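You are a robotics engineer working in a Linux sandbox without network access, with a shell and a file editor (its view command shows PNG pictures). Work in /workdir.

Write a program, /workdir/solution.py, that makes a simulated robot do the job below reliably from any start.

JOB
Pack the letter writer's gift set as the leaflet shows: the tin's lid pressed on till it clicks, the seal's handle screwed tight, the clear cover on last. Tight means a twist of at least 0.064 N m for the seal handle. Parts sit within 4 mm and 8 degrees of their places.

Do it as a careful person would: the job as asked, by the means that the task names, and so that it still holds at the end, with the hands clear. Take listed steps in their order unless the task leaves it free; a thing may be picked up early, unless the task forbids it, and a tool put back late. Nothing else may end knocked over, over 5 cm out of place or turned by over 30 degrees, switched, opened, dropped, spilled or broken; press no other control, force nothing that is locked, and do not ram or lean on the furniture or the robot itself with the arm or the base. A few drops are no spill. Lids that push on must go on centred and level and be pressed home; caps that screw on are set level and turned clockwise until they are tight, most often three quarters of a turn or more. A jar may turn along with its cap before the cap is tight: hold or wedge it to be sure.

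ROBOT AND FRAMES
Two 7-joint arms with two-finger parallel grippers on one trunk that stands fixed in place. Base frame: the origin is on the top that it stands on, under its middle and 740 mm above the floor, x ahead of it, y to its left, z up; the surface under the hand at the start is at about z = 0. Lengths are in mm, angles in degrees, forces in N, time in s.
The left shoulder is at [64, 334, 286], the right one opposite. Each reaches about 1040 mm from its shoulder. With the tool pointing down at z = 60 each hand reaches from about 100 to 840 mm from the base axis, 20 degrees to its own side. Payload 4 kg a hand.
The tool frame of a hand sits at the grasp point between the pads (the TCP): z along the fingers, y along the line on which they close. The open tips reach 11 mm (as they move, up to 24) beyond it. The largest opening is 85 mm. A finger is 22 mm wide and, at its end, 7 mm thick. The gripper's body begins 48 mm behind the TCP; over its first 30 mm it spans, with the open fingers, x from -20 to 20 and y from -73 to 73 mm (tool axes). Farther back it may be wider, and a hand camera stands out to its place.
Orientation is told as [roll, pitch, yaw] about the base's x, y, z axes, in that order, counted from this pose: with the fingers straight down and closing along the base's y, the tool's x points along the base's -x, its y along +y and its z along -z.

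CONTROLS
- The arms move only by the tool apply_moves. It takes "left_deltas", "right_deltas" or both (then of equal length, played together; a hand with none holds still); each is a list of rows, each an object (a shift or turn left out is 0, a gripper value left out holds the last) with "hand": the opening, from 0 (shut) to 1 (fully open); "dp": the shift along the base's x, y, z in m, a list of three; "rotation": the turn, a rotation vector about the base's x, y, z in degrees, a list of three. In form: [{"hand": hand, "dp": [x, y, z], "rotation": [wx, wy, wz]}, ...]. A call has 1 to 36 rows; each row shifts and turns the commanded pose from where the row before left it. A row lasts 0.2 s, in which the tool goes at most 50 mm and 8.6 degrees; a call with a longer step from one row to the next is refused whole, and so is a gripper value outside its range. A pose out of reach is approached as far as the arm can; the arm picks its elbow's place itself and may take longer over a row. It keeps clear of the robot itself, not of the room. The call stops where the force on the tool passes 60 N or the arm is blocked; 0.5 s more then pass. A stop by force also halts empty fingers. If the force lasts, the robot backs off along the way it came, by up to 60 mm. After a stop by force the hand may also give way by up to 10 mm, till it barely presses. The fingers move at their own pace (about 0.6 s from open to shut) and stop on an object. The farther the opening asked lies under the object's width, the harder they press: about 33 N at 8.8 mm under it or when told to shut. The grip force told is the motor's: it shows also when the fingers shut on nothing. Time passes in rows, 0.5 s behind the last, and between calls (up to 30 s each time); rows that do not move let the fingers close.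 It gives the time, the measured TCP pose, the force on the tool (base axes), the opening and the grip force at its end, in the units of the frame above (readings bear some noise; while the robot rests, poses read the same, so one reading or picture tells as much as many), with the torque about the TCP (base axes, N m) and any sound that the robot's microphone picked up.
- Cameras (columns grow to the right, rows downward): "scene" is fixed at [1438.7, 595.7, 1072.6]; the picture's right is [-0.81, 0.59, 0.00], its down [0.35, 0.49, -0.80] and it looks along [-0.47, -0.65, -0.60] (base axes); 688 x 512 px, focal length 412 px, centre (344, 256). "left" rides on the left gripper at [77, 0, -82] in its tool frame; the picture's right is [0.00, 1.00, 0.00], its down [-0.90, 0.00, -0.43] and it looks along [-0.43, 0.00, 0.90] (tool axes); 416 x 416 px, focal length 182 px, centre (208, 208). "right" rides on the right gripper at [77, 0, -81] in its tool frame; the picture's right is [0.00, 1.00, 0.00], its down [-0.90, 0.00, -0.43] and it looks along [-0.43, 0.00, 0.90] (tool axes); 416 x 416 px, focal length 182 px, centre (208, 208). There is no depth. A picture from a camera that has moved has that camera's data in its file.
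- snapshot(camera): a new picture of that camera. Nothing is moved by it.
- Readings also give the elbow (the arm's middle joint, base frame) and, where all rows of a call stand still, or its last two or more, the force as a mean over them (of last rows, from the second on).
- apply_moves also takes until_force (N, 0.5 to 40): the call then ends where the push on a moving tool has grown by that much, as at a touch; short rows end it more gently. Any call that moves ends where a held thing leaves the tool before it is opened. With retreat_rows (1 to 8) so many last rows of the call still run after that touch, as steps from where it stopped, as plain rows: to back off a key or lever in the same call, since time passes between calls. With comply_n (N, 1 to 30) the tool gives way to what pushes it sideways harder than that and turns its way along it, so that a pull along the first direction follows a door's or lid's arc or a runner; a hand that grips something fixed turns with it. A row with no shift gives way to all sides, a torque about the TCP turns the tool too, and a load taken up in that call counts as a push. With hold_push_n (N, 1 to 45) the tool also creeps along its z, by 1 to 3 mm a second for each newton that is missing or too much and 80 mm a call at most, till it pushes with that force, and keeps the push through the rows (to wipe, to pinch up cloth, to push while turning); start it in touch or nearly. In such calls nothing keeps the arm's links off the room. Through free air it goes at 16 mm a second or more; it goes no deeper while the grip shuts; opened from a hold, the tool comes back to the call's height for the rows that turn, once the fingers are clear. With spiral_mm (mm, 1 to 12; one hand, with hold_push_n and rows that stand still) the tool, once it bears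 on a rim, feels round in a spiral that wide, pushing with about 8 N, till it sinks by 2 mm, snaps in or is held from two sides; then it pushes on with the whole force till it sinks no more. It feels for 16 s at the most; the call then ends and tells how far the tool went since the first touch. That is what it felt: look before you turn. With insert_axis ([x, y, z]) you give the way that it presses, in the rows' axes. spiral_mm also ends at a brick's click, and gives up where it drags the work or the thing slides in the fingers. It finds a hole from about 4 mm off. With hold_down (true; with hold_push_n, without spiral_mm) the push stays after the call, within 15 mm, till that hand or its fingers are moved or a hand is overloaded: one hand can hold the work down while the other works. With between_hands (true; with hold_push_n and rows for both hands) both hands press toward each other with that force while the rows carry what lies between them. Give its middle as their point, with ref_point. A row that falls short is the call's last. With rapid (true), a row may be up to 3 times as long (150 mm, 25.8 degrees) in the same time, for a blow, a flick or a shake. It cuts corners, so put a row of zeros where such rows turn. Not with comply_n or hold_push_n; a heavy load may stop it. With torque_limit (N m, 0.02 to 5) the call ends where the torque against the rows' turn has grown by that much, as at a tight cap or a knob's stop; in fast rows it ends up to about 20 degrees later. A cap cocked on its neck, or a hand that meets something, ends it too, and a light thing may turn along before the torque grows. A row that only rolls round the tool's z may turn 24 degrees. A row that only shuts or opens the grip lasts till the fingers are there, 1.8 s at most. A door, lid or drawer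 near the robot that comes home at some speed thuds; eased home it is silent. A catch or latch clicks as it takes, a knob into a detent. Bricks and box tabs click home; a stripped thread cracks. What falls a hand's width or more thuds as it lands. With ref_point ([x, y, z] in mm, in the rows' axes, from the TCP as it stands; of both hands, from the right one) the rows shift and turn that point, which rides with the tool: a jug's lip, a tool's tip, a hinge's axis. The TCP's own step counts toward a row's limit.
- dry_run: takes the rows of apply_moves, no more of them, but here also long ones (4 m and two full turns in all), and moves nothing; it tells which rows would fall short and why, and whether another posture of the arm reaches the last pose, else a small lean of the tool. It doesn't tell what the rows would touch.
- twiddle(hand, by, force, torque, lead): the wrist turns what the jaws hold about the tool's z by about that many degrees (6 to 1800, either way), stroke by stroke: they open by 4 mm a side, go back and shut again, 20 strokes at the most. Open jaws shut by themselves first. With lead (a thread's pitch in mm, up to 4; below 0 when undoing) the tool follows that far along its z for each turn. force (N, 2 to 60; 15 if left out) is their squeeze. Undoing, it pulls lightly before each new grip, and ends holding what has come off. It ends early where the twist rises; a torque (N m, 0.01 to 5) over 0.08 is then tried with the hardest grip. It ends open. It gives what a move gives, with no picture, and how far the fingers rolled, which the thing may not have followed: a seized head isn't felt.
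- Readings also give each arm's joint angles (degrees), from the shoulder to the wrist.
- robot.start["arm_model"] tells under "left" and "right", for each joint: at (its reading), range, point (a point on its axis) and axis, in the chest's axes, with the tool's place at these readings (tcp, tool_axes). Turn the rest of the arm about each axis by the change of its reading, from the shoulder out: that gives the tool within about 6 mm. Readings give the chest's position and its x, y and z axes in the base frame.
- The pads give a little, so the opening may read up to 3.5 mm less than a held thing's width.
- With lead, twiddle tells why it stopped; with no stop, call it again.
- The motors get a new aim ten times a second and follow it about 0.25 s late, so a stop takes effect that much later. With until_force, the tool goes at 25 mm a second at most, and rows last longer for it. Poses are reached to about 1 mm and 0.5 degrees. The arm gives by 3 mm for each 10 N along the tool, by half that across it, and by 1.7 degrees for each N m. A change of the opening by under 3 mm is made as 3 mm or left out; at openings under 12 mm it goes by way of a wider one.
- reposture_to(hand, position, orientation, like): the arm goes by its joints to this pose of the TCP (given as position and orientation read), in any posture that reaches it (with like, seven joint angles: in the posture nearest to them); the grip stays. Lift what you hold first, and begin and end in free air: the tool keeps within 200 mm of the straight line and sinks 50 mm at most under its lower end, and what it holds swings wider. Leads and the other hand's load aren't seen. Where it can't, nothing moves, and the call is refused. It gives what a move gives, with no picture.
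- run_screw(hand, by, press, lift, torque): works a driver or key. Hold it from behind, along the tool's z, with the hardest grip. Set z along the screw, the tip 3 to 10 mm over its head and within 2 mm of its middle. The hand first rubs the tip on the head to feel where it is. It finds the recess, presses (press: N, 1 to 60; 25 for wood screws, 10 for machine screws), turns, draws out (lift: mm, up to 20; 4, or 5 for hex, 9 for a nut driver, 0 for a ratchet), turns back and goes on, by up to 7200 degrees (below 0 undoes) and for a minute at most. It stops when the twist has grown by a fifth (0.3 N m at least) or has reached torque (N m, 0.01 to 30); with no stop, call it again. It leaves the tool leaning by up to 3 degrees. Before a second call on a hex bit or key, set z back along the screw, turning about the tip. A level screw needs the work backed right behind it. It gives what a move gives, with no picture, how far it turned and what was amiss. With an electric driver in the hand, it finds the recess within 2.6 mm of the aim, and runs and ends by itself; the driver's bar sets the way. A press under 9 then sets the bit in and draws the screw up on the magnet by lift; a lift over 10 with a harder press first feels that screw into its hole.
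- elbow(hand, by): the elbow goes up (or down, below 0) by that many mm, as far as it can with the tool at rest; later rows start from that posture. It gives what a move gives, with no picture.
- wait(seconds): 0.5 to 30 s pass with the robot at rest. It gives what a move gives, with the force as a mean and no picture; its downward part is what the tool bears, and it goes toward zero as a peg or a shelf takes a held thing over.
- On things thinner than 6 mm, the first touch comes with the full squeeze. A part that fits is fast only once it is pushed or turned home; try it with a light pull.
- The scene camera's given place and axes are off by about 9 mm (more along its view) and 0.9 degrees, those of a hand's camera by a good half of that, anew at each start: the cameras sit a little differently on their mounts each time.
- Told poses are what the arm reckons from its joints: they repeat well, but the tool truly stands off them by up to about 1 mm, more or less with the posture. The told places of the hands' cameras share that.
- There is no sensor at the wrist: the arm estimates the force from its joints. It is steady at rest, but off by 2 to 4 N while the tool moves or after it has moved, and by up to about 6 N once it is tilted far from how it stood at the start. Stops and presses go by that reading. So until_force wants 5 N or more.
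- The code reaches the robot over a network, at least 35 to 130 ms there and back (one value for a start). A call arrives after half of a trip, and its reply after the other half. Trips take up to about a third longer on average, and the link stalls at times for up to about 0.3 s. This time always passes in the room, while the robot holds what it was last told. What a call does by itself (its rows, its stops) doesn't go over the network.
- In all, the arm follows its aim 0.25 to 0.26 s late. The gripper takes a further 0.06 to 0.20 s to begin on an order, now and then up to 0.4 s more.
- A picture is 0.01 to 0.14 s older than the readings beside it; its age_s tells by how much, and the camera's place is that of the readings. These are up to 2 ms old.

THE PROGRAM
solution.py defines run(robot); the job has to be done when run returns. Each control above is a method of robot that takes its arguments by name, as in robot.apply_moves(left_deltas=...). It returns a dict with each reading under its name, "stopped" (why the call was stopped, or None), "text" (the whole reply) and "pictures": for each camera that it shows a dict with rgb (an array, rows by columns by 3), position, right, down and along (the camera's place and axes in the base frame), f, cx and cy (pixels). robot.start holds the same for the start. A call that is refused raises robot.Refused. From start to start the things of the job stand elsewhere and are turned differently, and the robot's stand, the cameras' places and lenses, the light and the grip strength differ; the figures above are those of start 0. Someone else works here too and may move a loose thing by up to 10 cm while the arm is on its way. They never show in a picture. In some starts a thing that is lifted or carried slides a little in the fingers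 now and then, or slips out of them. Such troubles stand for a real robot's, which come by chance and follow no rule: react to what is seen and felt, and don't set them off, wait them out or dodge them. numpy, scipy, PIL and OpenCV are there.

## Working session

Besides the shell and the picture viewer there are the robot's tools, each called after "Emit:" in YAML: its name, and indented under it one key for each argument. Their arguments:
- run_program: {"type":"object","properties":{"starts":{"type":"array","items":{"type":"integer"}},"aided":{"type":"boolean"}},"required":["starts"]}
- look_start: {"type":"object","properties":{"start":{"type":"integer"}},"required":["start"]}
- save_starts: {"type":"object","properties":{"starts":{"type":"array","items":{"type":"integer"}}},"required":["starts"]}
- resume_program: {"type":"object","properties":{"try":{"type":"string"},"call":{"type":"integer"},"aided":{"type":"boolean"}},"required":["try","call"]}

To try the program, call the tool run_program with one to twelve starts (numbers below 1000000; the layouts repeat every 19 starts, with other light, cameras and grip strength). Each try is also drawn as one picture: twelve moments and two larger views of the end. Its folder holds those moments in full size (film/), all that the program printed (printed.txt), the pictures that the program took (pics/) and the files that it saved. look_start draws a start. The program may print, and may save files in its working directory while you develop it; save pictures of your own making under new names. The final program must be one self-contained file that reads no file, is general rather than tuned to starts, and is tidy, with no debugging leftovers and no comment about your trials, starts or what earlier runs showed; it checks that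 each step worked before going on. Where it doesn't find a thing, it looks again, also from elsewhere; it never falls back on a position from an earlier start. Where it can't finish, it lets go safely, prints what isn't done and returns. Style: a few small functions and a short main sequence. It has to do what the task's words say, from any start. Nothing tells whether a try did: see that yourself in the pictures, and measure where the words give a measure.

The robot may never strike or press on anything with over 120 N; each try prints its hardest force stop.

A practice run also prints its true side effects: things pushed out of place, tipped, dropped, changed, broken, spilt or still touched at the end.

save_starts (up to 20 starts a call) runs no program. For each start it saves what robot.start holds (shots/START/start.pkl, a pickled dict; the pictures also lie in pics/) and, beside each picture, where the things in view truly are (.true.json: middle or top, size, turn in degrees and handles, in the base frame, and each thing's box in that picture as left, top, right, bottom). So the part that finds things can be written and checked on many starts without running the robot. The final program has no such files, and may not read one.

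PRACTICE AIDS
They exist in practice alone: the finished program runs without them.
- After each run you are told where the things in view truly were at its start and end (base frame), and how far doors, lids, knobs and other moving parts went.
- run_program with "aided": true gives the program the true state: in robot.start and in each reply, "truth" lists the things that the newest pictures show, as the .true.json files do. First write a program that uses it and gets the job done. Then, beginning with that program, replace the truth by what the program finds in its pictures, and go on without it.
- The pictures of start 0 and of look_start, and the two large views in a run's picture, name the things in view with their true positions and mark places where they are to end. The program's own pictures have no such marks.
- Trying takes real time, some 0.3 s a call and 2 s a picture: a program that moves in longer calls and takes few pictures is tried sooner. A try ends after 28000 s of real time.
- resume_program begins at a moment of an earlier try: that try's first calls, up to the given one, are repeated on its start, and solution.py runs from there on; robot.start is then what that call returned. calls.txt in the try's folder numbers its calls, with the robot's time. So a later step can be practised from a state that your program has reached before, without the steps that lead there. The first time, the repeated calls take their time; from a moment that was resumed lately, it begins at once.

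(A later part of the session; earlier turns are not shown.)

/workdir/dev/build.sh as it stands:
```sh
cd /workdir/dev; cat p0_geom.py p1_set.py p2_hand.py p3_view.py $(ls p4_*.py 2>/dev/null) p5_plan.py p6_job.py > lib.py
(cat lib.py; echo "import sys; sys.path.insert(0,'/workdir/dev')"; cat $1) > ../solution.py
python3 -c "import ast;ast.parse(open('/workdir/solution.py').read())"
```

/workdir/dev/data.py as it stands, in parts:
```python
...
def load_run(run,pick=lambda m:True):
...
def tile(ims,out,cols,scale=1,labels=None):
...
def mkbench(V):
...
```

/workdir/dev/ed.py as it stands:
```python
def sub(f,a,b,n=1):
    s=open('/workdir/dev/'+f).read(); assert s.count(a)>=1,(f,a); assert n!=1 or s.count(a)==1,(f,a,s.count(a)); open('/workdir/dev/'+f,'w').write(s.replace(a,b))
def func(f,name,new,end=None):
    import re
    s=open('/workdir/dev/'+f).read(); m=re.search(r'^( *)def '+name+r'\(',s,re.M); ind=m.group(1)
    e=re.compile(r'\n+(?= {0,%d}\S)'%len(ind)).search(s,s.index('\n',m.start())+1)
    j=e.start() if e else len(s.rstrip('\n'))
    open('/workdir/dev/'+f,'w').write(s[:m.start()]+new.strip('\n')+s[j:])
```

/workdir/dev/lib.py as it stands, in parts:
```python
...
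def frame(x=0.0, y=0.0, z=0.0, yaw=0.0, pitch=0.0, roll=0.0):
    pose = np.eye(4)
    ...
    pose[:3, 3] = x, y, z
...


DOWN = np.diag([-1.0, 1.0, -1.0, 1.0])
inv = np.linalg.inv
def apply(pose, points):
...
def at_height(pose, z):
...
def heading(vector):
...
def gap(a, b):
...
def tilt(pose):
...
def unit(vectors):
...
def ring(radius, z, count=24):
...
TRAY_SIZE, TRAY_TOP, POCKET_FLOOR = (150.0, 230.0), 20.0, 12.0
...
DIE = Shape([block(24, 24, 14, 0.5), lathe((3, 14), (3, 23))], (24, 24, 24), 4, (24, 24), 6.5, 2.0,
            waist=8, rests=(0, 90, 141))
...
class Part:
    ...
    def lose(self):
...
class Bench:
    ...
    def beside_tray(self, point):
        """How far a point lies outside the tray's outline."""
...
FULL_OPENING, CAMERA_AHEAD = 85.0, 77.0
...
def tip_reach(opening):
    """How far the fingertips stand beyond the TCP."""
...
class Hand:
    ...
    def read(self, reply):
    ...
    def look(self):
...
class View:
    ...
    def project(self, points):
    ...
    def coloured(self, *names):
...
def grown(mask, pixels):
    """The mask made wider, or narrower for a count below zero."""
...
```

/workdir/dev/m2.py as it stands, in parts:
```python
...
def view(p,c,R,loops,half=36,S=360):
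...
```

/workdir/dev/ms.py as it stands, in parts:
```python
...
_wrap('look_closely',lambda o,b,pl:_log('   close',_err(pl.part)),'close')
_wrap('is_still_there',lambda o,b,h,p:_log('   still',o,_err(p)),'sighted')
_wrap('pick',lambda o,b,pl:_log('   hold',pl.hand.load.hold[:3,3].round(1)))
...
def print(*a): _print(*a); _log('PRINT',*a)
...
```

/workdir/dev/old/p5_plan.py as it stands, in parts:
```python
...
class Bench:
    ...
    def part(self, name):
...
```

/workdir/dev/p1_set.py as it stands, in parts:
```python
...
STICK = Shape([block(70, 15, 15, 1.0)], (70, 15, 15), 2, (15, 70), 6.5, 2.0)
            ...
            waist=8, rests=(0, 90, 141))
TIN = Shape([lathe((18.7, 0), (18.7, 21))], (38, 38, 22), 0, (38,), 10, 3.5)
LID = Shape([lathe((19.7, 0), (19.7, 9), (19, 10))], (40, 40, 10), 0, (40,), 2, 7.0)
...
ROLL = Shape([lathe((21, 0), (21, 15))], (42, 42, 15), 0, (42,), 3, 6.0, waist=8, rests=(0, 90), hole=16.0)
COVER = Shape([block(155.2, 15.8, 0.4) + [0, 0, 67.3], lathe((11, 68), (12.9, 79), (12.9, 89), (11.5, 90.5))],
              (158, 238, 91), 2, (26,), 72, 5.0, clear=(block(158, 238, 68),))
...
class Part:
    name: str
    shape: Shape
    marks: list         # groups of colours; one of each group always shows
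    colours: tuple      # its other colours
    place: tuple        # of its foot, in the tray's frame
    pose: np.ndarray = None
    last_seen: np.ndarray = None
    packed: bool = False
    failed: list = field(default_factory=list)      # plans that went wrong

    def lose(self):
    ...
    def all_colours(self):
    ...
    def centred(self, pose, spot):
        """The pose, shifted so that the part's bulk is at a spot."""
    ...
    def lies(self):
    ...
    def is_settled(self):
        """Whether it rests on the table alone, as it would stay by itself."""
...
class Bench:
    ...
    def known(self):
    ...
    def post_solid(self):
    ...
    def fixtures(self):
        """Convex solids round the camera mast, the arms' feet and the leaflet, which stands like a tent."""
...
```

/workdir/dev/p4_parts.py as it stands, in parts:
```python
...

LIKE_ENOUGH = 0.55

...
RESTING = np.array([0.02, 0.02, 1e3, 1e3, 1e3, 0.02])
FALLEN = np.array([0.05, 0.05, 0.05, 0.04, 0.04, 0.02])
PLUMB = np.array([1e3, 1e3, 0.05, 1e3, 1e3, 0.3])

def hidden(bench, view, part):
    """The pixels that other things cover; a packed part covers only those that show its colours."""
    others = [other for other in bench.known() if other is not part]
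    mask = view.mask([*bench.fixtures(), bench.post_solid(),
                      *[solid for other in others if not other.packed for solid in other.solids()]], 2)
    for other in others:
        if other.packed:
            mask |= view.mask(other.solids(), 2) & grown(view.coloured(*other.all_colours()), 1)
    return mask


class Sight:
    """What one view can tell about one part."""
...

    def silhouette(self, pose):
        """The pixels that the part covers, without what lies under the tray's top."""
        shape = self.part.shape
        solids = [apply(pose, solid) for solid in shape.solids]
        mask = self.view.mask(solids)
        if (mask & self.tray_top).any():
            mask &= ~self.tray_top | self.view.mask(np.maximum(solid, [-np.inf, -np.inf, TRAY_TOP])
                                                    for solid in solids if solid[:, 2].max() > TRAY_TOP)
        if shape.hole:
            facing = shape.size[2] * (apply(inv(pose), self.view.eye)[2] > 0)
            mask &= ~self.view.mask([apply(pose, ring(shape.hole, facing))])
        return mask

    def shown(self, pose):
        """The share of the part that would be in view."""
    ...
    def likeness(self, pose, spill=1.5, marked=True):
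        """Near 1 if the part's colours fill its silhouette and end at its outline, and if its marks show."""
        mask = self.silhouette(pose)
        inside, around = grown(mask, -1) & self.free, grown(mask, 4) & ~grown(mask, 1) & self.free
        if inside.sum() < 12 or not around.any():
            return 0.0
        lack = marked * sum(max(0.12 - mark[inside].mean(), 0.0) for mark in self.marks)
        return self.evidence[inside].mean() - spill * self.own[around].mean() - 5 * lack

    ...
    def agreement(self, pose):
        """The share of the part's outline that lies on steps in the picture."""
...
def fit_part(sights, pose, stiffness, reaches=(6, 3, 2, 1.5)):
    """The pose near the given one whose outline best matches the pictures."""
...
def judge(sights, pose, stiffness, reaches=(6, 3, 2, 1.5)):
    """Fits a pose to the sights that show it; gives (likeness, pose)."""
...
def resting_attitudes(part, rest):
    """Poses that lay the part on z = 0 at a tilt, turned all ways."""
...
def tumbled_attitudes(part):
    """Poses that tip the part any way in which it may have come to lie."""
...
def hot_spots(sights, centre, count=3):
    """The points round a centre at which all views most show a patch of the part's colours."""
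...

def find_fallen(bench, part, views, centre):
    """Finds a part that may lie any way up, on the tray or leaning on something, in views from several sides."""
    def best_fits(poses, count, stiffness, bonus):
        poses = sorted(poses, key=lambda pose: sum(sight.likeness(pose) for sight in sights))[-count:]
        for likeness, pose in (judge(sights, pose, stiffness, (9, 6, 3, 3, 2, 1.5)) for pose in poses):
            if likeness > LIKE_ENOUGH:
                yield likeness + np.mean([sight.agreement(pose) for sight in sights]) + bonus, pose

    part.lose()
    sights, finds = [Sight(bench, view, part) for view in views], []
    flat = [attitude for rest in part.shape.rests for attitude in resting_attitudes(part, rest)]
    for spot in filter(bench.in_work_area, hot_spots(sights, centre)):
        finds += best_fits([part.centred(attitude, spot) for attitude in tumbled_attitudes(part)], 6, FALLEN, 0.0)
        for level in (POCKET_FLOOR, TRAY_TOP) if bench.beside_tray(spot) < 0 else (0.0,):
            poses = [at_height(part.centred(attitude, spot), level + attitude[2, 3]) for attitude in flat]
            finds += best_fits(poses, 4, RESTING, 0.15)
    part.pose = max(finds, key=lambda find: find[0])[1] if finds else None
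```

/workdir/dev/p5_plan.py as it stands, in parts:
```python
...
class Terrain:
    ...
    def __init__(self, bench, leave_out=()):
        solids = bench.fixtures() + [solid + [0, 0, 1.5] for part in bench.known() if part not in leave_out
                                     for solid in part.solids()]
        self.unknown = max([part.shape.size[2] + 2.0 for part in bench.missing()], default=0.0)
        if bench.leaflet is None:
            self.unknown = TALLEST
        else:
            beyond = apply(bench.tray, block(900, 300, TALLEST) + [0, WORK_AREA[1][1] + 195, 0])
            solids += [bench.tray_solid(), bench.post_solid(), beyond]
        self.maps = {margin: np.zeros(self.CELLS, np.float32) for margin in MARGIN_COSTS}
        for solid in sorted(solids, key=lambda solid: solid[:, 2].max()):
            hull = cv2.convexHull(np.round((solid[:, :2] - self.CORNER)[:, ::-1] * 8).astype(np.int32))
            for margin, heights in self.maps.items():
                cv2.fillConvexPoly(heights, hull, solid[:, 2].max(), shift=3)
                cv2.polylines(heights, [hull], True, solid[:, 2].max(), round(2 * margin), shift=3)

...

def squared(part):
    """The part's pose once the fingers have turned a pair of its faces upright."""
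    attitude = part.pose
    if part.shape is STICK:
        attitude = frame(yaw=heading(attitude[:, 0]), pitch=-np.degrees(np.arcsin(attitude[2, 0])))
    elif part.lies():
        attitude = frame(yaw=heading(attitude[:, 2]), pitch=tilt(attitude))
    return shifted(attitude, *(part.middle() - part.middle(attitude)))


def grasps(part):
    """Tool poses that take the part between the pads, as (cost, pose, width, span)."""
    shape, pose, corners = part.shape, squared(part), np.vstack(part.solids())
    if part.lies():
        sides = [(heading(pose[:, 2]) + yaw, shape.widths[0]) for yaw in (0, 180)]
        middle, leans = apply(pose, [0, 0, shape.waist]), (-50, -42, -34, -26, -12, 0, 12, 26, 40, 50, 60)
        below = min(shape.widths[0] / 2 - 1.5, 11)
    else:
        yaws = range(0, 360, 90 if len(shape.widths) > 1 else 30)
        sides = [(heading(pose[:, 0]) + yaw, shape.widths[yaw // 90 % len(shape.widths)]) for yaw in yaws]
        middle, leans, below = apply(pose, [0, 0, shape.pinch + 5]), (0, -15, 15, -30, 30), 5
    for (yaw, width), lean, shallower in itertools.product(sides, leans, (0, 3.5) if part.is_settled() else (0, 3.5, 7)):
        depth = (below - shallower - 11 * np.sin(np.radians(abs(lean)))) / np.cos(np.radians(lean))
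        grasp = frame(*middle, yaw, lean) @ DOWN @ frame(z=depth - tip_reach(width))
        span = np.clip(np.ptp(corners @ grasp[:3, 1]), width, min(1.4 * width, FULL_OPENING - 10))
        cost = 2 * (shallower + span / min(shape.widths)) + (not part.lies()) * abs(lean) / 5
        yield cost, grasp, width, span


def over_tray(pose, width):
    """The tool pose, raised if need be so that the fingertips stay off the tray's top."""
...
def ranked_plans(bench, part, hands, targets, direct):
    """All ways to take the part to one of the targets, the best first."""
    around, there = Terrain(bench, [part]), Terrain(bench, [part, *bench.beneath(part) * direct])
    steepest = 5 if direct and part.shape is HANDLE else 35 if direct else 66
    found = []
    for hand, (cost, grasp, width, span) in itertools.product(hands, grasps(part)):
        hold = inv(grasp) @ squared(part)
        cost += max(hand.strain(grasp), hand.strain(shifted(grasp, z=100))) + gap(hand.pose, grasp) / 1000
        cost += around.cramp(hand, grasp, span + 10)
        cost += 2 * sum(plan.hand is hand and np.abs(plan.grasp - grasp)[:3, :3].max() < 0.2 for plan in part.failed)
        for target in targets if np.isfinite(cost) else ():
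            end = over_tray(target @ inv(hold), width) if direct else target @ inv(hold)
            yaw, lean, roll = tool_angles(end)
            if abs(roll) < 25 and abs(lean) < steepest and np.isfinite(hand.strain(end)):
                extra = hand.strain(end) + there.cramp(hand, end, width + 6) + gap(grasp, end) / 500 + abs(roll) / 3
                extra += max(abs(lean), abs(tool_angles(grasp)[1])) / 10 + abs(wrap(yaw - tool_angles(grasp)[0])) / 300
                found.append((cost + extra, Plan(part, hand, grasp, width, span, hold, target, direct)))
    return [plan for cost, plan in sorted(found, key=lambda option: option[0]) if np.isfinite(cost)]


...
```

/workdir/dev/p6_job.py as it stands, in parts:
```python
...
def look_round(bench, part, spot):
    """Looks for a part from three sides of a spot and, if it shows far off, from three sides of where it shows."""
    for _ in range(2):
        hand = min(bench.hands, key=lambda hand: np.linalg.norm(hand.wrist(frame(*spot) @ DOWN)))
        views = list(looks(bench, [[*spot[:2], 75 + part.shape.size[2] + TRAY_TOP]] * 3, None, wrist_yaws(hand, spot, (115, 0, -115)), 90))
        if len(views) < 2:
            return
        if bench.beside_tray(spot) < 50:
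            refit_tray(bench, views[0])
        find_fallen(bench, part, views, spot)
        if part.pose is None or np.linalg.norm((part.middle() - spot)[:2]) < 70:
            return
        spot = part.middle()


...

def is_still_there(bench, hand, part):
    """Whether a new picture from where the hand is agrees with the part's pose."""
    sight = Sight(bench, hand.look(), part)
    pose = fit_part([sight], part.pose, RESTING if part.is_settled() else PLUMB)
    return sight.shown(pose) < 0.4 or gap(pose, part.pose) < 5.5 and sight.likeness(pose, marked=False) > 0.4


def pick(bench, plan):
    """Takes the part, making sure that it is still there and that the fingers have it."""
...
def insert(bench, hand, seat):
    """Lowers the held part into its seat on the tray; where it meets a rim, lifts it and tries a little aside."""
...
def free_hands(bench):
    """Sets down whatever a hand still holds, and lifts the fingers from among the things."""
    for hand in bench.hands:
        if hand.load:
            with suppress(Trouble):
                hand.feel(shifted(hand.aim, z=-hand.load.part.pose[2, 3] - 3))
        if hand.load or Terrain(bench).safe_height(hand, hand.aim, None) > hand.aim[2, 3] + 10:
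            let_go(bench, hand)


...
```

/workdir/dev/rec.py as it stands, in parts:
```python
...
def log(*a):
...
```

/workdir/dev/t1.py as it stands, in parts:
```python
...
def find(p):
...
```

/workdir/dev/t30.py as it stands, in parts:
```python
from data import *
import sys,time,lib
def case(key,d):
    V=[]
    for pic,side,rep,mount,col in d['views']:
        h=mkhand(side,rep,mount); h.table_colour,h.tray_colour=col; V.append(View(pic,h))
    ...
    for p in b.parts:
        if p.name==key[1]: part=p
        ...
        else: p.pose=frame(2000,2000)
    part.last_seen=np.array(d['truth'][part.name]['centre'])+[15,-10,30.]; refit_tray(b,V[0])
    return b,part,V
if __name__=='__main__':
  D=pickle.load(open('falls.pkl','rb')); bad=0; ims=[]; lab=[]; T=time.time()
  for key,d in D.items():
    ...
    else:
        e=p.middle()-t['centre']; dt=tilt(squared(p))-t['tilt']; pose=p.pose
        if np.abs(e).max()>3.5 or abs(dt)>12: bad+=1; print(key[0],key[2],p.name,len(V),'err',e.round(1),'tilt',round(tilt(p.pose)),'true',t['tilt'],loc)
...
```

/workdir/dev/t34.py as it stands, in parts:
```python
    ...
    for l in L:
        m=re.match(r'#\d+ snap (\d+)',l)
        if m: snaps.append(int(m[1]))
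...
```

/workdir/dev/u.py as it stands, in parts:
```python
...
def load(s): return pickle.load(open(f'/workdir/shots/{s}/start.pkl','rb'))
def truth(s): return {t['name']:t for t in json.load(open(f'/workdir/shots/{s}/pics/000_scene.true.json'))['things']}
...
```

View /workdir/pics/a.png

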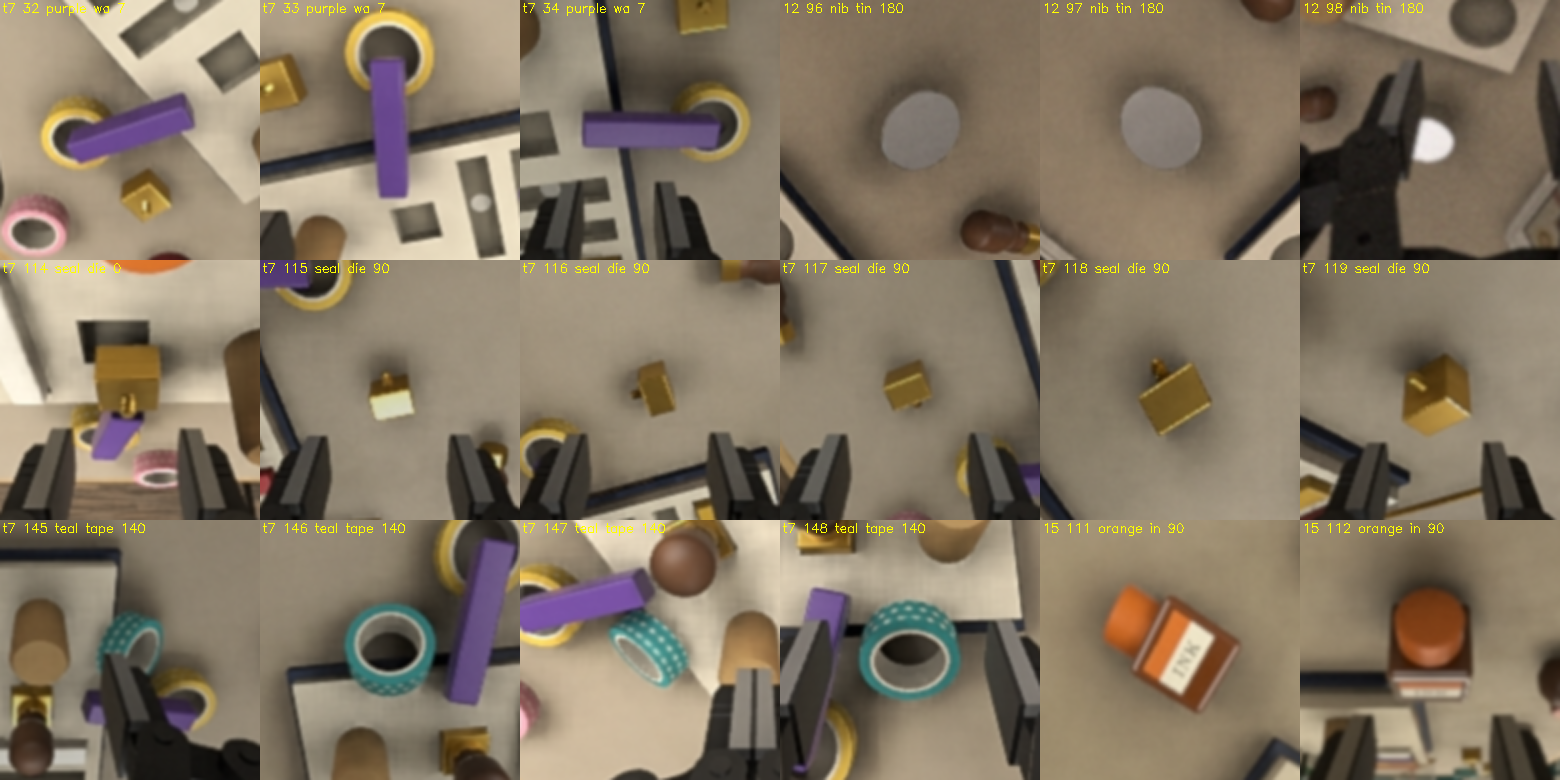

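```bash
cd /workdir/dev; cat > /tmp/e.py <<'EOF'
import sys; sys.path.insert(0,'/workdir/dev')
from ed import *
func('p4_parts.py','hidden','''
def hidden(bench, view, part):
    """The pixels that other things cover; a small part covers only those that show its colours."""
    mask = view.mask([*bench.fixtures(), bench.post_solid()], 2)
    for other in bench.known():
        if other is not part and (covered := view.mask(other.solids(), 2)).any():
            mask |= covered if other.shape is COVER else covered & grown(view.coloured(*other.all_colours()), 1)
    return mask
''')
sub('p4_parts.py','''        lack = marked * sum(max(0.12 - mark[inside].mean(), 0.0) for mark in self.marks)
''','''        lack = marked * sum(max(0.12 - mark[inside].mean(), 0.0) for mark in self.marks[-1 if tilt(pose) > 60 else 0:])
''')
sub('p1_set.py','# groups of colours; one of each group always shows','# groups of colours of which one shows: the last group from all sides, the others from above')
sub('p1_set.py','(38,), 10, 3.5)','(38,), 10, 3.5, waist=10.5, rests=(0, 90, 180))')
sub('p5_plan.py','''        solids = bench.fixtures() + [solid + [0, 0, 1.5] for part in bench.known() if part not in leave_out
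''','''        left_out = [part.name for part in leave_out]
        solids = bench.fixtures() + [solid + [0, 0, 1.5] for part in bench.known() if part.name not in left_out
''')
func('p5_plan.py','squared','''
def squared(part):
    """The poses that the part may have once the fingers have turned a pair of its faces upright."""
    pose, attitudes = part.pose, [part.pose]
    if part.shape is STICK:
        attitudes = [frame(yaw=heading(pose[:, 0]), pitch=-np.degrees(np.arcsin(pose[2, 0])))]
    elif part.lies():
        yaws = range(0, 180, 30) if tilt(pose) > 170 else [heading(pose[:, 2])]
        attitudes = [frame(yaw=yaw, pitch=tilt(pose)) for yaw in yaws]
    return [part.centred(attitude, apply(pose, part.shape.bulk)) for attitude in attitudes]
''')
func('p5_plan.py','grasps','''
def grasps(part):
    """Tool poses that take the part between the pads, as (cost, pose, width, span, hold)."""
    shape, corners = part.shape, np.vstack(part.solids())
    if part.lies():
        turns, leans = (0, 180), (-50, -42, -34, -26, -12, 0, 12, 26, 40, 50, 60)
        height, below = shape.waist, min(shape.widths[0] / 2 - 1.5, 11)
    else:
        turns, leans = range(0, 360, 90 if len(shape.widths) > 1 else 30), (0, -15, 15, -30, 30)
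        height, below = shape.pinch + 5, 5
    rises = (0, 3.5) if part.is_settled() else (0, 3.5, 7)
    for pose, turn, lean, rise in itertools.product(squared(part), turns, leans, rises):
        width = shape.widths[turn // 90 % len(shape.widths)]
        depth = (below - rise - 11 * np.sin(np.radians(abs(lean)))) / np.cos(np.radians(lean))
        middle = frame(*apply(pose, [0, 0, height]), heading(pose[:, 1]) - 90 + turn, lean)
        grasp = middle @ DOWN @ frame(z=depth - tip_reach(width))
        span = np.clip(np.ptp(corners @ grasp[:3, 1]), width, min(1.4 * width, FULL_OPENING - 10))
        cost = 2 * (rise + span / min(shape.widths)) + (not part.lies()) * abs(lean) / 5
        yield cost, grasp, width, span, inv(grasp) @ pose
''')
sub('p5_plan.py','''(cost, grasp, width, span) in itertools.product(hands, grasps(part)):
        hold = inv(grasp) @ squared(part)
''','''(cost, grasp, width, span, hold) in itertools.product(hands, grasps(part)):
''')
func('p6_job.py','is_still_there','''
def is_still_there(bench, hand, part):
    """Whether a new picture from where the hand is agrees with the part's pose."""
    sight = Sight(bench, hand.look(), part)
    pose = fit_part([sight], part.pose, RESTING if part.is_settled() else PLUMB)
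    across = np.linalg.norm(np.cross(part.middle(pose) - part.middle(), unit(part.middle() - sight.view.eye)))
    return sight.shown(pose) < 0.4 or across < 5 and gap(pose, part.pose) < 15 and sight.likeness(pose, marked=False) > 0.4
''')
sub('t30.py',"dt=tilt(squared(p))-t['tilt']","dt=tilt(squared(p)[0])-t['tilt']; dt=min(abs(dt),abs(tilt(p.pose)+t['tilt']-180)) if p.shape in (ROLL,STICK) else dt")
sub('t30.py',"part.last_seen=np.array(d['truth'][part.name]['centre'])+[15,-10,30.];","part.last_seen=np.array(d.get('spot',np.array(d['truth'][part.name]['centre'])+[15,-10,30.]));")
EOF
python3 /tmp/e.py; sh build.sh ms.py; cat > mk2.py <<'EOF'
from data import *
import sys,os,re
D=pickle.load(open('falls2.pkl','rb')) if os.path.exists('falls2.pkl') else {}
for run in sys.argv[1:]:
    snaps=[]; F=[]
    for l in open(f'/workdir/runs/{run}/log.txt'):
        m=re.match(r'#\d+ snap (\d+)',l)
        if m: snaps.append(int(m[1]))
        m=re.match(r'SEARCH ; (.*) ROUND (\d) (\[.*?\])',l)
        if m: F.append((m[1],snaps[-int(m[2]):],eval(m[3])))
    ks={k for f in F for k in f[1]}; i=iter(range(10**6))
    W=load_run(run,lambda m:next(i) in ks or m['tag']=='cal'); V={v.k:v for v in W}; b=mkbench(W)
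    L=open(f'/workdir/runs/{run}/log.txt').read()
    for name,S,spot in F:
        views=[V[k] for k in S]; truth=views[-1].meta['truth']
        if np.linalg.norm(np.subtract(truth[name]['centre'],spot)[:2])>170: continue
        m=re.findall(r'tray True \[(.*?), (.*?)\] (\S+)',L[:L.index(f'snap {S[0]} ')]); tray=frame(*map(float,m[-1][:2]),0,float(m[-1][2])) if m else b.tray
        D[run,name,S[0]]=dict(tray=tray,spot=spot,leaflet=b.leaflet,truth=truth,views=[(dict(v.meta['pic'],rgb=np.array(Image.open(v.file).convert('RGB'))),v.meta['side'],v.meta['rep'],v.hand.mount,(v.hand.table_colour,v.hand.tray_colour)) for v in views])
pickle.dump(D,open('falls2.pkl','wb')); print(len(D))
EOF
python3 mk2.py 017_start7 017_start12 017_start15; sed -i "s/open('falls.pkl','rb')); bad/open(os.environ.get('F','falls2.pkl'),'rb')); bad/; s/import sys,time,lib/import sys,time,lib,os/" t30.py; python3 t20.py 013_start11 013_start14 013_start17 013_start2 013_start4 013_start8 014_start1 014_start3 014_start5 014_start6 014_start9 > /tmp/o.txt & python3 t30.py; wait; cat /tmp/o.txt
```

```text
73
017_start7 35 purple wax stick 3 err [10.6  7.1  4.3] tilt 39 true 7 [94. 24. 25.]
017_start7 51 white wax stick 3 err [-4.5 -3.4 -0.5] tilt 0 true 0 [34. 13. 28.]
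017_start7 98 nib tin 3 err [-1.  -1.2  1.3] tilt 154 true 0 [-43.  85.  23.]
017_start7 102 nib tin 3 err [ 0.3 -1.4 -1. ] tilt 180 true 0 [-30. 183.  11.]
017_start7 115 seal die 3 err [ 6.5 -6.6  0.1] tilt 90 true 90 [149. -60.  12.]
017_start7 120 seal die 3 err [ 0.5 -0.2 -1.6] tilt 141 true 90 [149. -60.  12.]
017_start12 128 seal die 3 err [-0.3 -2.2 -4. ] tilt 164 true 141 [-32. 236.  11.]
017_start15 65 white wax stick 3 err [-0.6 -0.5 -4.5] tilt 0 true 173 [ 32. -11.  24.]
017_start15 124 nib tin 3 err [ 0.6  1.3 -1. ] tilt 180 true 0 [-24.  80.  31.]
017_start15 128 nib tin 3 err [ 0.7  1.2 -1. ] tilt 180 true 0 [-30. 179.  11.]
bad 10 of 73 time 169
013_start11 20.7 nib tin [0.62, 0.78, 0.82, 0.69, 0.53]
013_start14 14.3 nib tin [0.59, 0.79, 0.77]
013_start17 14.6 gold wax stick WRONG [ -0.   5.  -0. -11.] [0.69]; nib tin [0.74, 0.89]
013_start2 19.3 nib tin [0.79, 0.77, 0.85, 0.63]
013_start4 17.7 black ink bottle [0.67, 0.64, 0.68, 0.8]; nib tin [0.77, 0.76, 0.88, 0.84]
013_start8 13.3 black ink bottle [0.72, 0.64, 0.73]; nib tin [0.74]; yellow tape roll MISSING [0.92] at [612.0, -381.0, 8.0]
014_start1 12.5 nib tin [0.72, 0.76]
014_start3 13.4 nib tin [0.4, 0.79]
014_start5 12.8 nib tin MISSING [0.76, 0.24] at [529.0, 218.0, 11.0]
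014_start6 15.9 nib tin [0.36, 0.77, 0.8, 0.6]; tin lid [0.84, 0.89, 0.21, 0.81]
014_start9 15.8 nib tin [0.45, 0.75, 0.8, 0.74]
```

```bash
cd /workdir/dev; cat > /tmp/e.py <<'EOF'
import sys; sys.path.insert(0,'/workdir/dev')
from ed import *
sub('p4_parts.py','''        lack = marked * sum(max(0.12 - mark[inside].mean(), 0.0) for mark in self.marks[-1 if tilt(pose) > 60 else 0:])
        return self.evidence[inside].mean() - spill * self.own[around].mean() - 5 * lack
''','''        shares = [min(mark[inside].mean() / 0.12, 1.0) for mark in self.marks]
        amiss = 1 - shares[-1] + sum(abs(self.sees_top(pose) - share) for share in shares[:-1])
        return self.evidence[inside].mean() - spill * self.own[around].mean() - 0.6 * marked * amiss
''')
sub('p4_parts.py','''            facing = shape.size[2] * (apply(inv(pose), self.view.eye)[2] > 0)
            mask &= ~self.view.mask([apply(pose, ring(shape.hole, facing))])
''','''            mask &= ~self.view.mask([apply(pose, ring(shape.hole, shape.size[2] * self.sees_top(pose)))])
''')
sub('p4_parts.py','''    def silhouette(self''','''    def sees_top(self, pose):
        return apply(inv(pose), self.view.eye)[2] > self.part.shape.size[2]

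    def silhouette(self''')
EOF
python3 /tmp/e.py; sh build.sh ms.py; cat > t33.py <<'EOF'
from t30 import *
D=pickle.load(open('falls2.pkl','rb')); ims=[]
for key in [k for k in D if k[0]=='017_start7' and k[2] in (115,120,51) or k[1:]==('seal die',128)]:
    b,p,V=case(key,D[key]); t=D[key]['truth'][p.name]; S=[Sight(b,v,p) for v in V]; c=np.array(t['centre'],float)
    spot=next(hot_spots(S,p.last_seen)); print(key,spot-c)
    for rest in p.shape.rests:
        out=[]
        for a in resting_attitudes(p,rest):
            l,P=judge(S,at_height(p.centred(a,spot),a[2,3]+20*(t['foot_top_z'][0]>15)),RESTING,(9,6,3,3,2,1.5)); out.append((round(l+np.mean([s.agreement(P) for s in S]),2),round(l,2),(p.middle(P)-c).round(1).tolist(),P))
        out.sort(key=lambda o:-o[0]); print('  ',rest,*[tuple(map(str,o[:3])) for o in out[:3]])
        if rest or p.shape is STICK:
          for s in S:
            v=s.view; cc=tuple(map(float,v.project(c))); n=50 if p.shape is DIE else 100; crop=lambda a:cv2.resize(cv2.getRectSubPix(a.astype(np.float32),(n,n),cc),(200,200),interpolation=cv2.INTER_CUBIC); im=crop(v.rgb)
            for solid in p.solids(out[0][3]):
                h=cv2.convexHull((((v.project(solid)-cc)*200/n+100)*8).astype(np.int32)); cv2.polylines(im,[h],True,(255,0,255),1,shift=3)
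            ims.append(im)
tile(ims,'a.png',6)
EOF
python3 t33.py; python3 t30.py tin
```

```text
('017_start7', 'white wax stick', 51) [7.  8.  3.5]
   0 ('0.82', '0.53', '[6.2, 2.0, -0.5]') ('0.81', '0.52', '[6.1, 1.9, -0.5]') ('0.8', '0.53', '[6.0, 1.5, -0.5]')
('017_start7', 'seal die', 115) [ 1.         -3.          3.30769231]
   0 ('1.2', '0.73', '[1.1, -1.0, 0.0]') ('1.19', '0.72', '[1.2, -1.0, 0.0]') ('1.19', '0.72', '[1.1, -0.9, 0.0]')
   90 ('1.71', '0.92', '[-0.4, 0.2, -0.0]') ('1.7', '0.93', '[-0.4, 0.2, -0.0]') ('1.7', '0.93', '[-0.4, 0.2, -0.0]')
   141 ('1.34', '0.82', '[2.7, -4.2, -1.6]') ('1.33', '0.82', '[3.3, -3.7, -1.6]') ('1.33', '0.82', '[3.3, -3.5, -1.6]')
('017_start7', 'seal die', 120) [ 3.         -1.          3.30769231]
   0 ('1.22', '0.77', '[2.4, -2.6, 0.0]') ('1.22', '0.75', '[1.3, -1.3, 0.0]') ('1.22', '0.75', '[1.3, -1.2, 0.0]')
   90 ('1.74', '0.94', '[-0.3, 0.1, -0.0]') ('1.73', '0.94', '[-0.3, 0.0, -0.0]') ('1.73', '0.94', '[-0.3, 0.1, -0.0]')
   141 ('1.38', '0.83', '[3.3, -4.4, -1.6]') ('1.37', '0.83', '[0.5, -0.2, -1.6]') ('1.37', '0.83', '[0.4, -0.3, -1.6]')
('017_start12', 'seal die', 128) [ 0.         -3.         -1.69230769]
   0 ('1.42', '0.92', '[-1.1, -1.3, 1.0]') ('1.41', '0.91', '[-1.1, -1.4, 1.0]') ('1.41', '0.91', '[-1.0, -1.4, 1.0]')
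   90 ('1.36', '0.84', '[0.6, 2.3, 1.0]') ('1.35', '0.84', '[0.5, 2.3, 1.0]') ('1.34', '0.82', '[0.4, 2.4, 1.0]')
   141 ('1.7', '0.94', '[0.3, 2.2, -0.6]') ('1.69', '0.94', '[0.3, 2.2, -0.6]') ('1.69', '0.94', '[0.3, 2.2, -0.6]')
017_start7 98 nib tin 3 err [-0.7 -0.8  2.2] tilt 26 true 0 [-43.  85.  23.]
bad 1 of 73 time 15
```

```bash
cd /workdir/dev; cat > t35.py <<'EOF'
from t30 import *
D=pickle.load(open('falls2.pkl','rb')); ims=[]
for key in [k for k in D if f'{k[0]}:{k[2]}' in sys.argv[1:]]:
    b,p,V=case(key,D[key]); t=D[key]['truth'][p.name]; S=[Sight(b,v,p) for v in V]; c=np.array(t['centre'],float)
    for s in S:
        v=s.view; cc=tuple(map(float,v.project(c))); crop=lambda a:cv2.resize(cv2.getRectSubPix(a.astype(np.float32),(130,130),cc),(260,260),interpolation=cv2.INTER_NEAREST)
        ims+=[crop(v.rgb),crop(np.dstack([s.evidence*255,s.evidence*255*s.free,s.evidence*255*s.free+80*~s.free]))]
tile(ims,'a.png',6)
EOF
python3 t35.py 017_start7:51 017_start7:98 017_start15:65
```

```text
(no output)
```

View /workdir/pics/a.png

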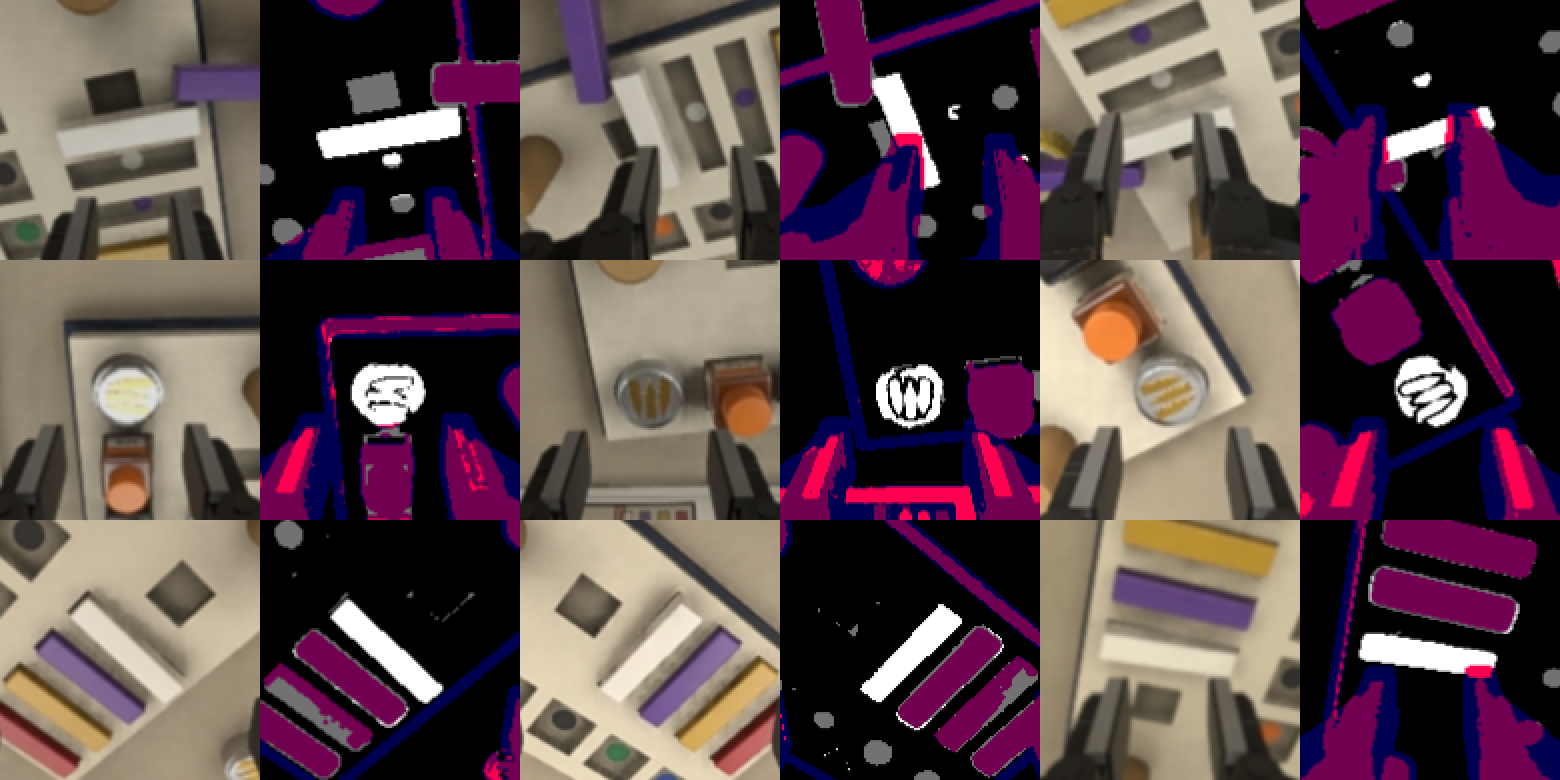

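```bash
cd /workdir/dev; cat > /tmp/e.py <<'EOF'
import sys; sys.path.insert(0,'/workdir/dev')
from ed import *
func('p4_parts.py','find_fallen','''
def fallen_finds(bench, sights, centre):
    """Poses of a part that may lie any way up, on the tray or leaning on something, as (merit, pose)."""
    def best_fits(poses, count, stiffness, bonus):
        poses = sorted(poses, key=lambda pose: sum(sight.likeness(pose) for sight in sights))[-count:]
        for likeness, pose in (judge(sights, pose, stiffness, (9, 6, 3, 3, 2, 1.5)) for pose in poses):
            yield likeness + np.mean([sight.agreement(pose) for sight in sights]) + bonus, pose

    part = sights[0].part
    for spot in filter(bench.in_work_area, hot_spots(sights, centre)):
        yield from best_fits([part.centred(attitude, spot) for attitude in tumbled_attitudes(part)], 6, FALLEN, 0.0)
        levels = (POCKET_FLOOR, TRAY_TOP) if bench.beside_tray(spot) < 0 else (0.0,)
        for level, rest in itertools.product(levels, part.shape.rests):
            poses = [at_height(part.centred(pose, spot), level + pose[2, 3]) for pose in resting_attitudes(part, rest)]
            yield from best_fits(poses, 3, RESTING, 0.15)


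def find_fallen(bench, part, views, centre):
    part.lose()
    finds = fallen_finds(bench, [Sight(bench, view, part) for view in views], centre)
    merit, pose = max(finds, key=lambda find: find[0], default=(0.0, None))
    part.pose = pose if merit > 1.0 else None
''')
sub('p6_job.py','''    for _ in range(2):
        hand = min(''','''    for hand in bench.hands:
        hand.jaws = FULL_OPENING
    for _ in range(2):
        hand = min(''')
EOF
python3 /tmp/e.py; sh build.sh ms.py; cat > t36.py <<'EOF'
from t30 import *
D=pickle.load(open('falls2.pkl','rb')); keys=list(D)[int(sys.argv[1])::2]
for key in keys:
    b,p,V=case(key,D[key]); t=D[key]['truth'][p.name]; S=[Sight(b,v,p) for v in V]; c=np.array(t['centre'],float)
    F=sorted(fallen_finds(b,S,p.last_seen),key=lambda f:-f[0]); m,P=F[0]; p.pose=P
    far=[f for f in F if np.linalg.norm(p.middle(f[1])-c)>40]; dt=tilt(squared(p)[0])-t['tilt']; dt=min(abs(dt),abs(tilt(p.pose)+t['tilt']-180)) if p.shape in (ROLL,STICK) else dt
    e=np.linalg.norm(p.middle()-c)
    if m<1.45 or e>3.5 or abs(dt)>12 or far and far[0][0]>0.7: print(key[0][-2:],key[2],p.name,'merit',round(m,2),'like',round(float(np.mean([s.likeness(P) for s in S])),2),'err',round(e,1),round(dt),'false',far and (round(far[0][0],2),apply(inv(b.tray),p.middle(far[0][1])).round(0)),apply(inv(b.tray),c).round(0),flush=True)
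EOF
python3 t36.py 0 > /tmp/o.txt & python3 t36.py 1; wait; cat /tmp/o.txt
```

```text
t7 35 purple wax stick merit 1.32 like 0.32 err 13.5 27 false (np.float64(0.56), array([132.,   9.,   2.])) [94. 24. 25.]
t7 51 white wax stick merit 1.31 like 0.65 err 5.7 0 false (np.float64(0.0), array([ 34., -15.,  -4.])) [34. 13. 28.]
t7 98 nib tin merit 1.33 like 0.71 err 2.4 26 false (np.float64(0.37), array([ 20., -79.,  30.])) [-43.  85.  23.]
t7 200 clear cover merit 1.75 like 0.92 err 1.2 0 false (np.float64(0.98), array([ 26., -60.,  57.])) [ 74. -63.  60.]
12 53 green ink bottle merit 1.61 like 0.82 err 1.2 0 false (np.float64(0.97), array([-45., -51.,   8.])) [-63.  95.  43.]
12 87 orange ink bottle merit 1.73 like 0.9 err 0.8 0 false (np.float64(0.83), array([-44.,  41.,  16.])) [-29. 179.  23.]
15 65 white wax stick merit 1.42 like 0.66 err 4.6 7 false [] [ 32. -11.  24.]
15 124 nib tin merit 1.34 like 0.71 err 1.5 0 false (np.float64(0.0), array([-25.,  50.,  -2.])) [-24.  80.  31.]
15 202 clear cover merit 1.64 like 0.9 err 0.7 1 false (np.float64(0.83), array([-56., -66.,  48.])) [-11. -65.  62.]
t7 89 orange ink bottle merit 1.79 like 0.92 err 0.9 0 false (np.float64(0.82), array([-45.,  33.,  19.])) [-60. 210.  23.]
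t7 115 seal die merit 1.85 like 0.93 err 0.5 0 false (np.float64(0.75), array([168., -71.,  47.])) [149. -60.  12.]
t7 184 purple wax stick merit 1.99 like 0.88 err 0.6 0 false (np.float64(0.72), array([66., 14., 20.])) [70. 55. 28.]
12 83 orange ink bottle merit 1.61 like 0.84 err 1.4 0 false (np.float64(0.73), array([-44.,  32.,  13.])) [-32. 103.  43.]
12 128 seal die merit 1.64 like 0.96 err 4.6 23 false (np.float64(0.33), array([-44., 196.,  12.])) [-32. 236.  11.]
15 87 green ink bottle merit 1.55 like 0.91 err 1.3 -1 false (np.float64(0.83), array([-45., -48.,  12.])) [-45.  95.  41.]
15 104 orange ink bottle merit 1.39 like 0.73 err 0.3 0 false (np.float64(0.49), array([-57.,  28.,  18.])) [-49.  59.  43.]
15 128 nib tin merit 1.4 like 0.76 err 1.4 0 false [] [-30. 179.  11.]
15 206 clear cover merit 1.94 like 0.96 err 1.5 0 false (np.float64(0.78), array([  43., -296.,   42.])) [   1. -300.   46.]
```

```bash
cd /workdir/dev; cat > /tmp/e.py <<'EOF'
import sys; sys.path.insert(0,'/workdir/dev')
from ed import *
sub('p4_parts.py','poses, count, stiffness, bonus','poses, stiffness, bonus')
sub('p4_parts.py','[-count:]','[-6:]')
sub('p4_parts.py','], 6, FALLEN','], FALLEN')
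sub('p4_parts.py','poses, 3, RESTING','poses, RESTING')
sub('p4_parts.py','merit > 1.0','merit > MERIT_ENOUGH')
sub('p4_parts.py','LIKE_ENOUGH = 0.55','LIKE_ENOUGH, MERIT_ENOUGH = 0.55, 1.15')
EOF
python3 /tmp/e.py; sh build.sh ms.py; F=falls.pkl python3 t30.py > /tmp/o.txt & python3 t30.py; wait; cat /tmp/o.txt
```

```text
017_start7 35 purple wax stick 3 err [10.6  7.1  4.3] tilt 39 true 7 [94. 24. 25.]
017_start7 51 white wax stick 3 err [-4.5 -3.4 -0.5] tilt 0 true 0 [34. 13. 28.]
017_start7 98 nib tin 3 err [-0.7 -0.8  2.2] tilt 26 true 0 [-43.  85.  23.]
017_start12 128 seal die 3 err [-1.3 -1.7  1. ] tilt 0 true 141 [-32. 236.  11.]
017_start15 65 white wax stick 3 err [-0.2 -0.4 -4.5] tilt 0 true 173 [ 32. -11.  24.]
bad 5 of 73 time 200
015_start12 101 nib tin 3 err [ 0.9 -1.3  2. ] tilt 0 true 22 [-45.  98.  29.]
015_start13 19 red wax stick 3 err [ 6.4  0.4 -1.1] tilt 46 true 30 [ 38. -97.  26.]
015_start13 82 seal die 3 err [-3.1 -0.2  8. ] tilt 0 true 0 [33. 28. 24.]
015_start18 19 gold wax stick NOT FOUND [ 41. 478.   8.] 1
015_start18 111 seal handle 2 err [ 1.8 -0.7 -6.9] tilt 50 true 83 [131.  22.  12.]
bad 5 of 37 time 123
```

```bash
cd /workdir/dev; cat > t37.py <<'EOF'
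from t30 import *
D=pickle.load(open('falls2.pkl','rb')); ims=[]
for key in [k for k in D if f'{k[0]}:{k[2]}' in sys.argv[1:]]:
    b,p,V=case(key,D[key]); t=D[key]['truth'][p.name]; S=[Sight(b,v,p) for v in V]; c=np.array(t['centre'],float)
    print([(s-c).round(0).tolist() for s in hot_spots(S,p.last_seen)],t)
    F=sorted(fallen_finds(b,S,p.last_seen),key=lambda f:-f[0]); seen=[]
    for m,P in F:
        if any(abs(tilt(P)-x)<8 for x in seen) or len(seen)>3: continue
        seen.append(tilt(P)); print(round(m,2),round(tilt(P)),(p.middle(P)-c).round(1),[(round(float(s.likeness(P)),2),round(float(s.agreement(P)),2),round(float(s.shown(P)),2)) for s in S])
        for s in S:
            v=s.view; cc=tuple(map(float,v.project(c))); n=60 if p.shape is DIE else 100; crop=lambda a:cv2.resize(cv2.getRectSubPix(a.astype(np.float32),(n,n),cc),(200,200),interpolation=cv2.INTER_CUBIC); im=crop(v.rgb)
            for solid in p.solids(P):
                h=cv2.convexHull((((v.project(solid)-cc)*200/n+100)*8).astype(np.int32)); cv2.polylines(im,[h],True,(255,0,255),1,shift=3)
            ims.append(im)
tile(ims,'a.png',6)
EOF
python3 t37.py 017_start12:128 017_start7:98
```

```text
[[-2.0, -2.0, 6.0], [158.0, -66.0, 2.0], [146.0, -38.0, 36.0]] {'name': 'nib tin', 'centre': [347.0, -98.0, 23.0], 'size': [38.0, 38.0, 22.0], 'yaw': 131.0, 'tilt': 0, 'foot_top_z': [12.0, 34.0]}
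1.33 26 [-0.7 -0.8  2.2] [(0.82, 0.33, 0.98), (0.67, 0.86, 1.0), (0.64, 0.68, 1.0)]
1.32 0 [-0.7 -0.7 -0. ] [(0.82, 0.29, 0.96), (0.68, 0.67, 1.0), (0.68, 0.37, 1.0)]
0.86 90 [-1.   0.6  7.7] [(0.08, 0.35, 0.98), (0.41, 0.51, 0.94), (0.36, 0.42, 0.92)]
0.72 180 [-0.7 -0.7 -1. ] [(0.22, 0.29, 0.96), (0.08, 0.67, 1.0), (0.08, 0.37, 1.0)]
[[0.0, -3.0, -2.0], [-12.0, -31.0, 49.0], [-12.0, 25.0, -11.0]] {'name': 'seal die', 'centre': [386.0, 140.0, 11.0], 'size': [24.0, 24.0, 24.0], 'yaw': 162.0, 'tilt': 141, 'foot_top_z': [-6.0, 28.0]}
1.64 0 [-1.3 -1.7  1. ] [(0.87, 0.25, 0.91), (0.87, 0.48, 0.8), (0.99, 0.76, 1.0)]
1.64 164 [-0.3 -2.2 -4. ] [(0.97, 0.62, 0.93), (0.92, 0.61, 0.87), (0.99, 0.8, 1.0)]
1.63 155 [-0.8 -3.3 -3.2] [(0.97, 0.68, 0.93), (0.91, 0.58, 0.87), (0.99, 0.76, 1.0)]
1.58 141 [-1.8 -4.4 -0.6] [(0.91, 0.4, 0.93), (0.9, 0.52, 0.93), (0.95, 0.62, 1.0)]
```

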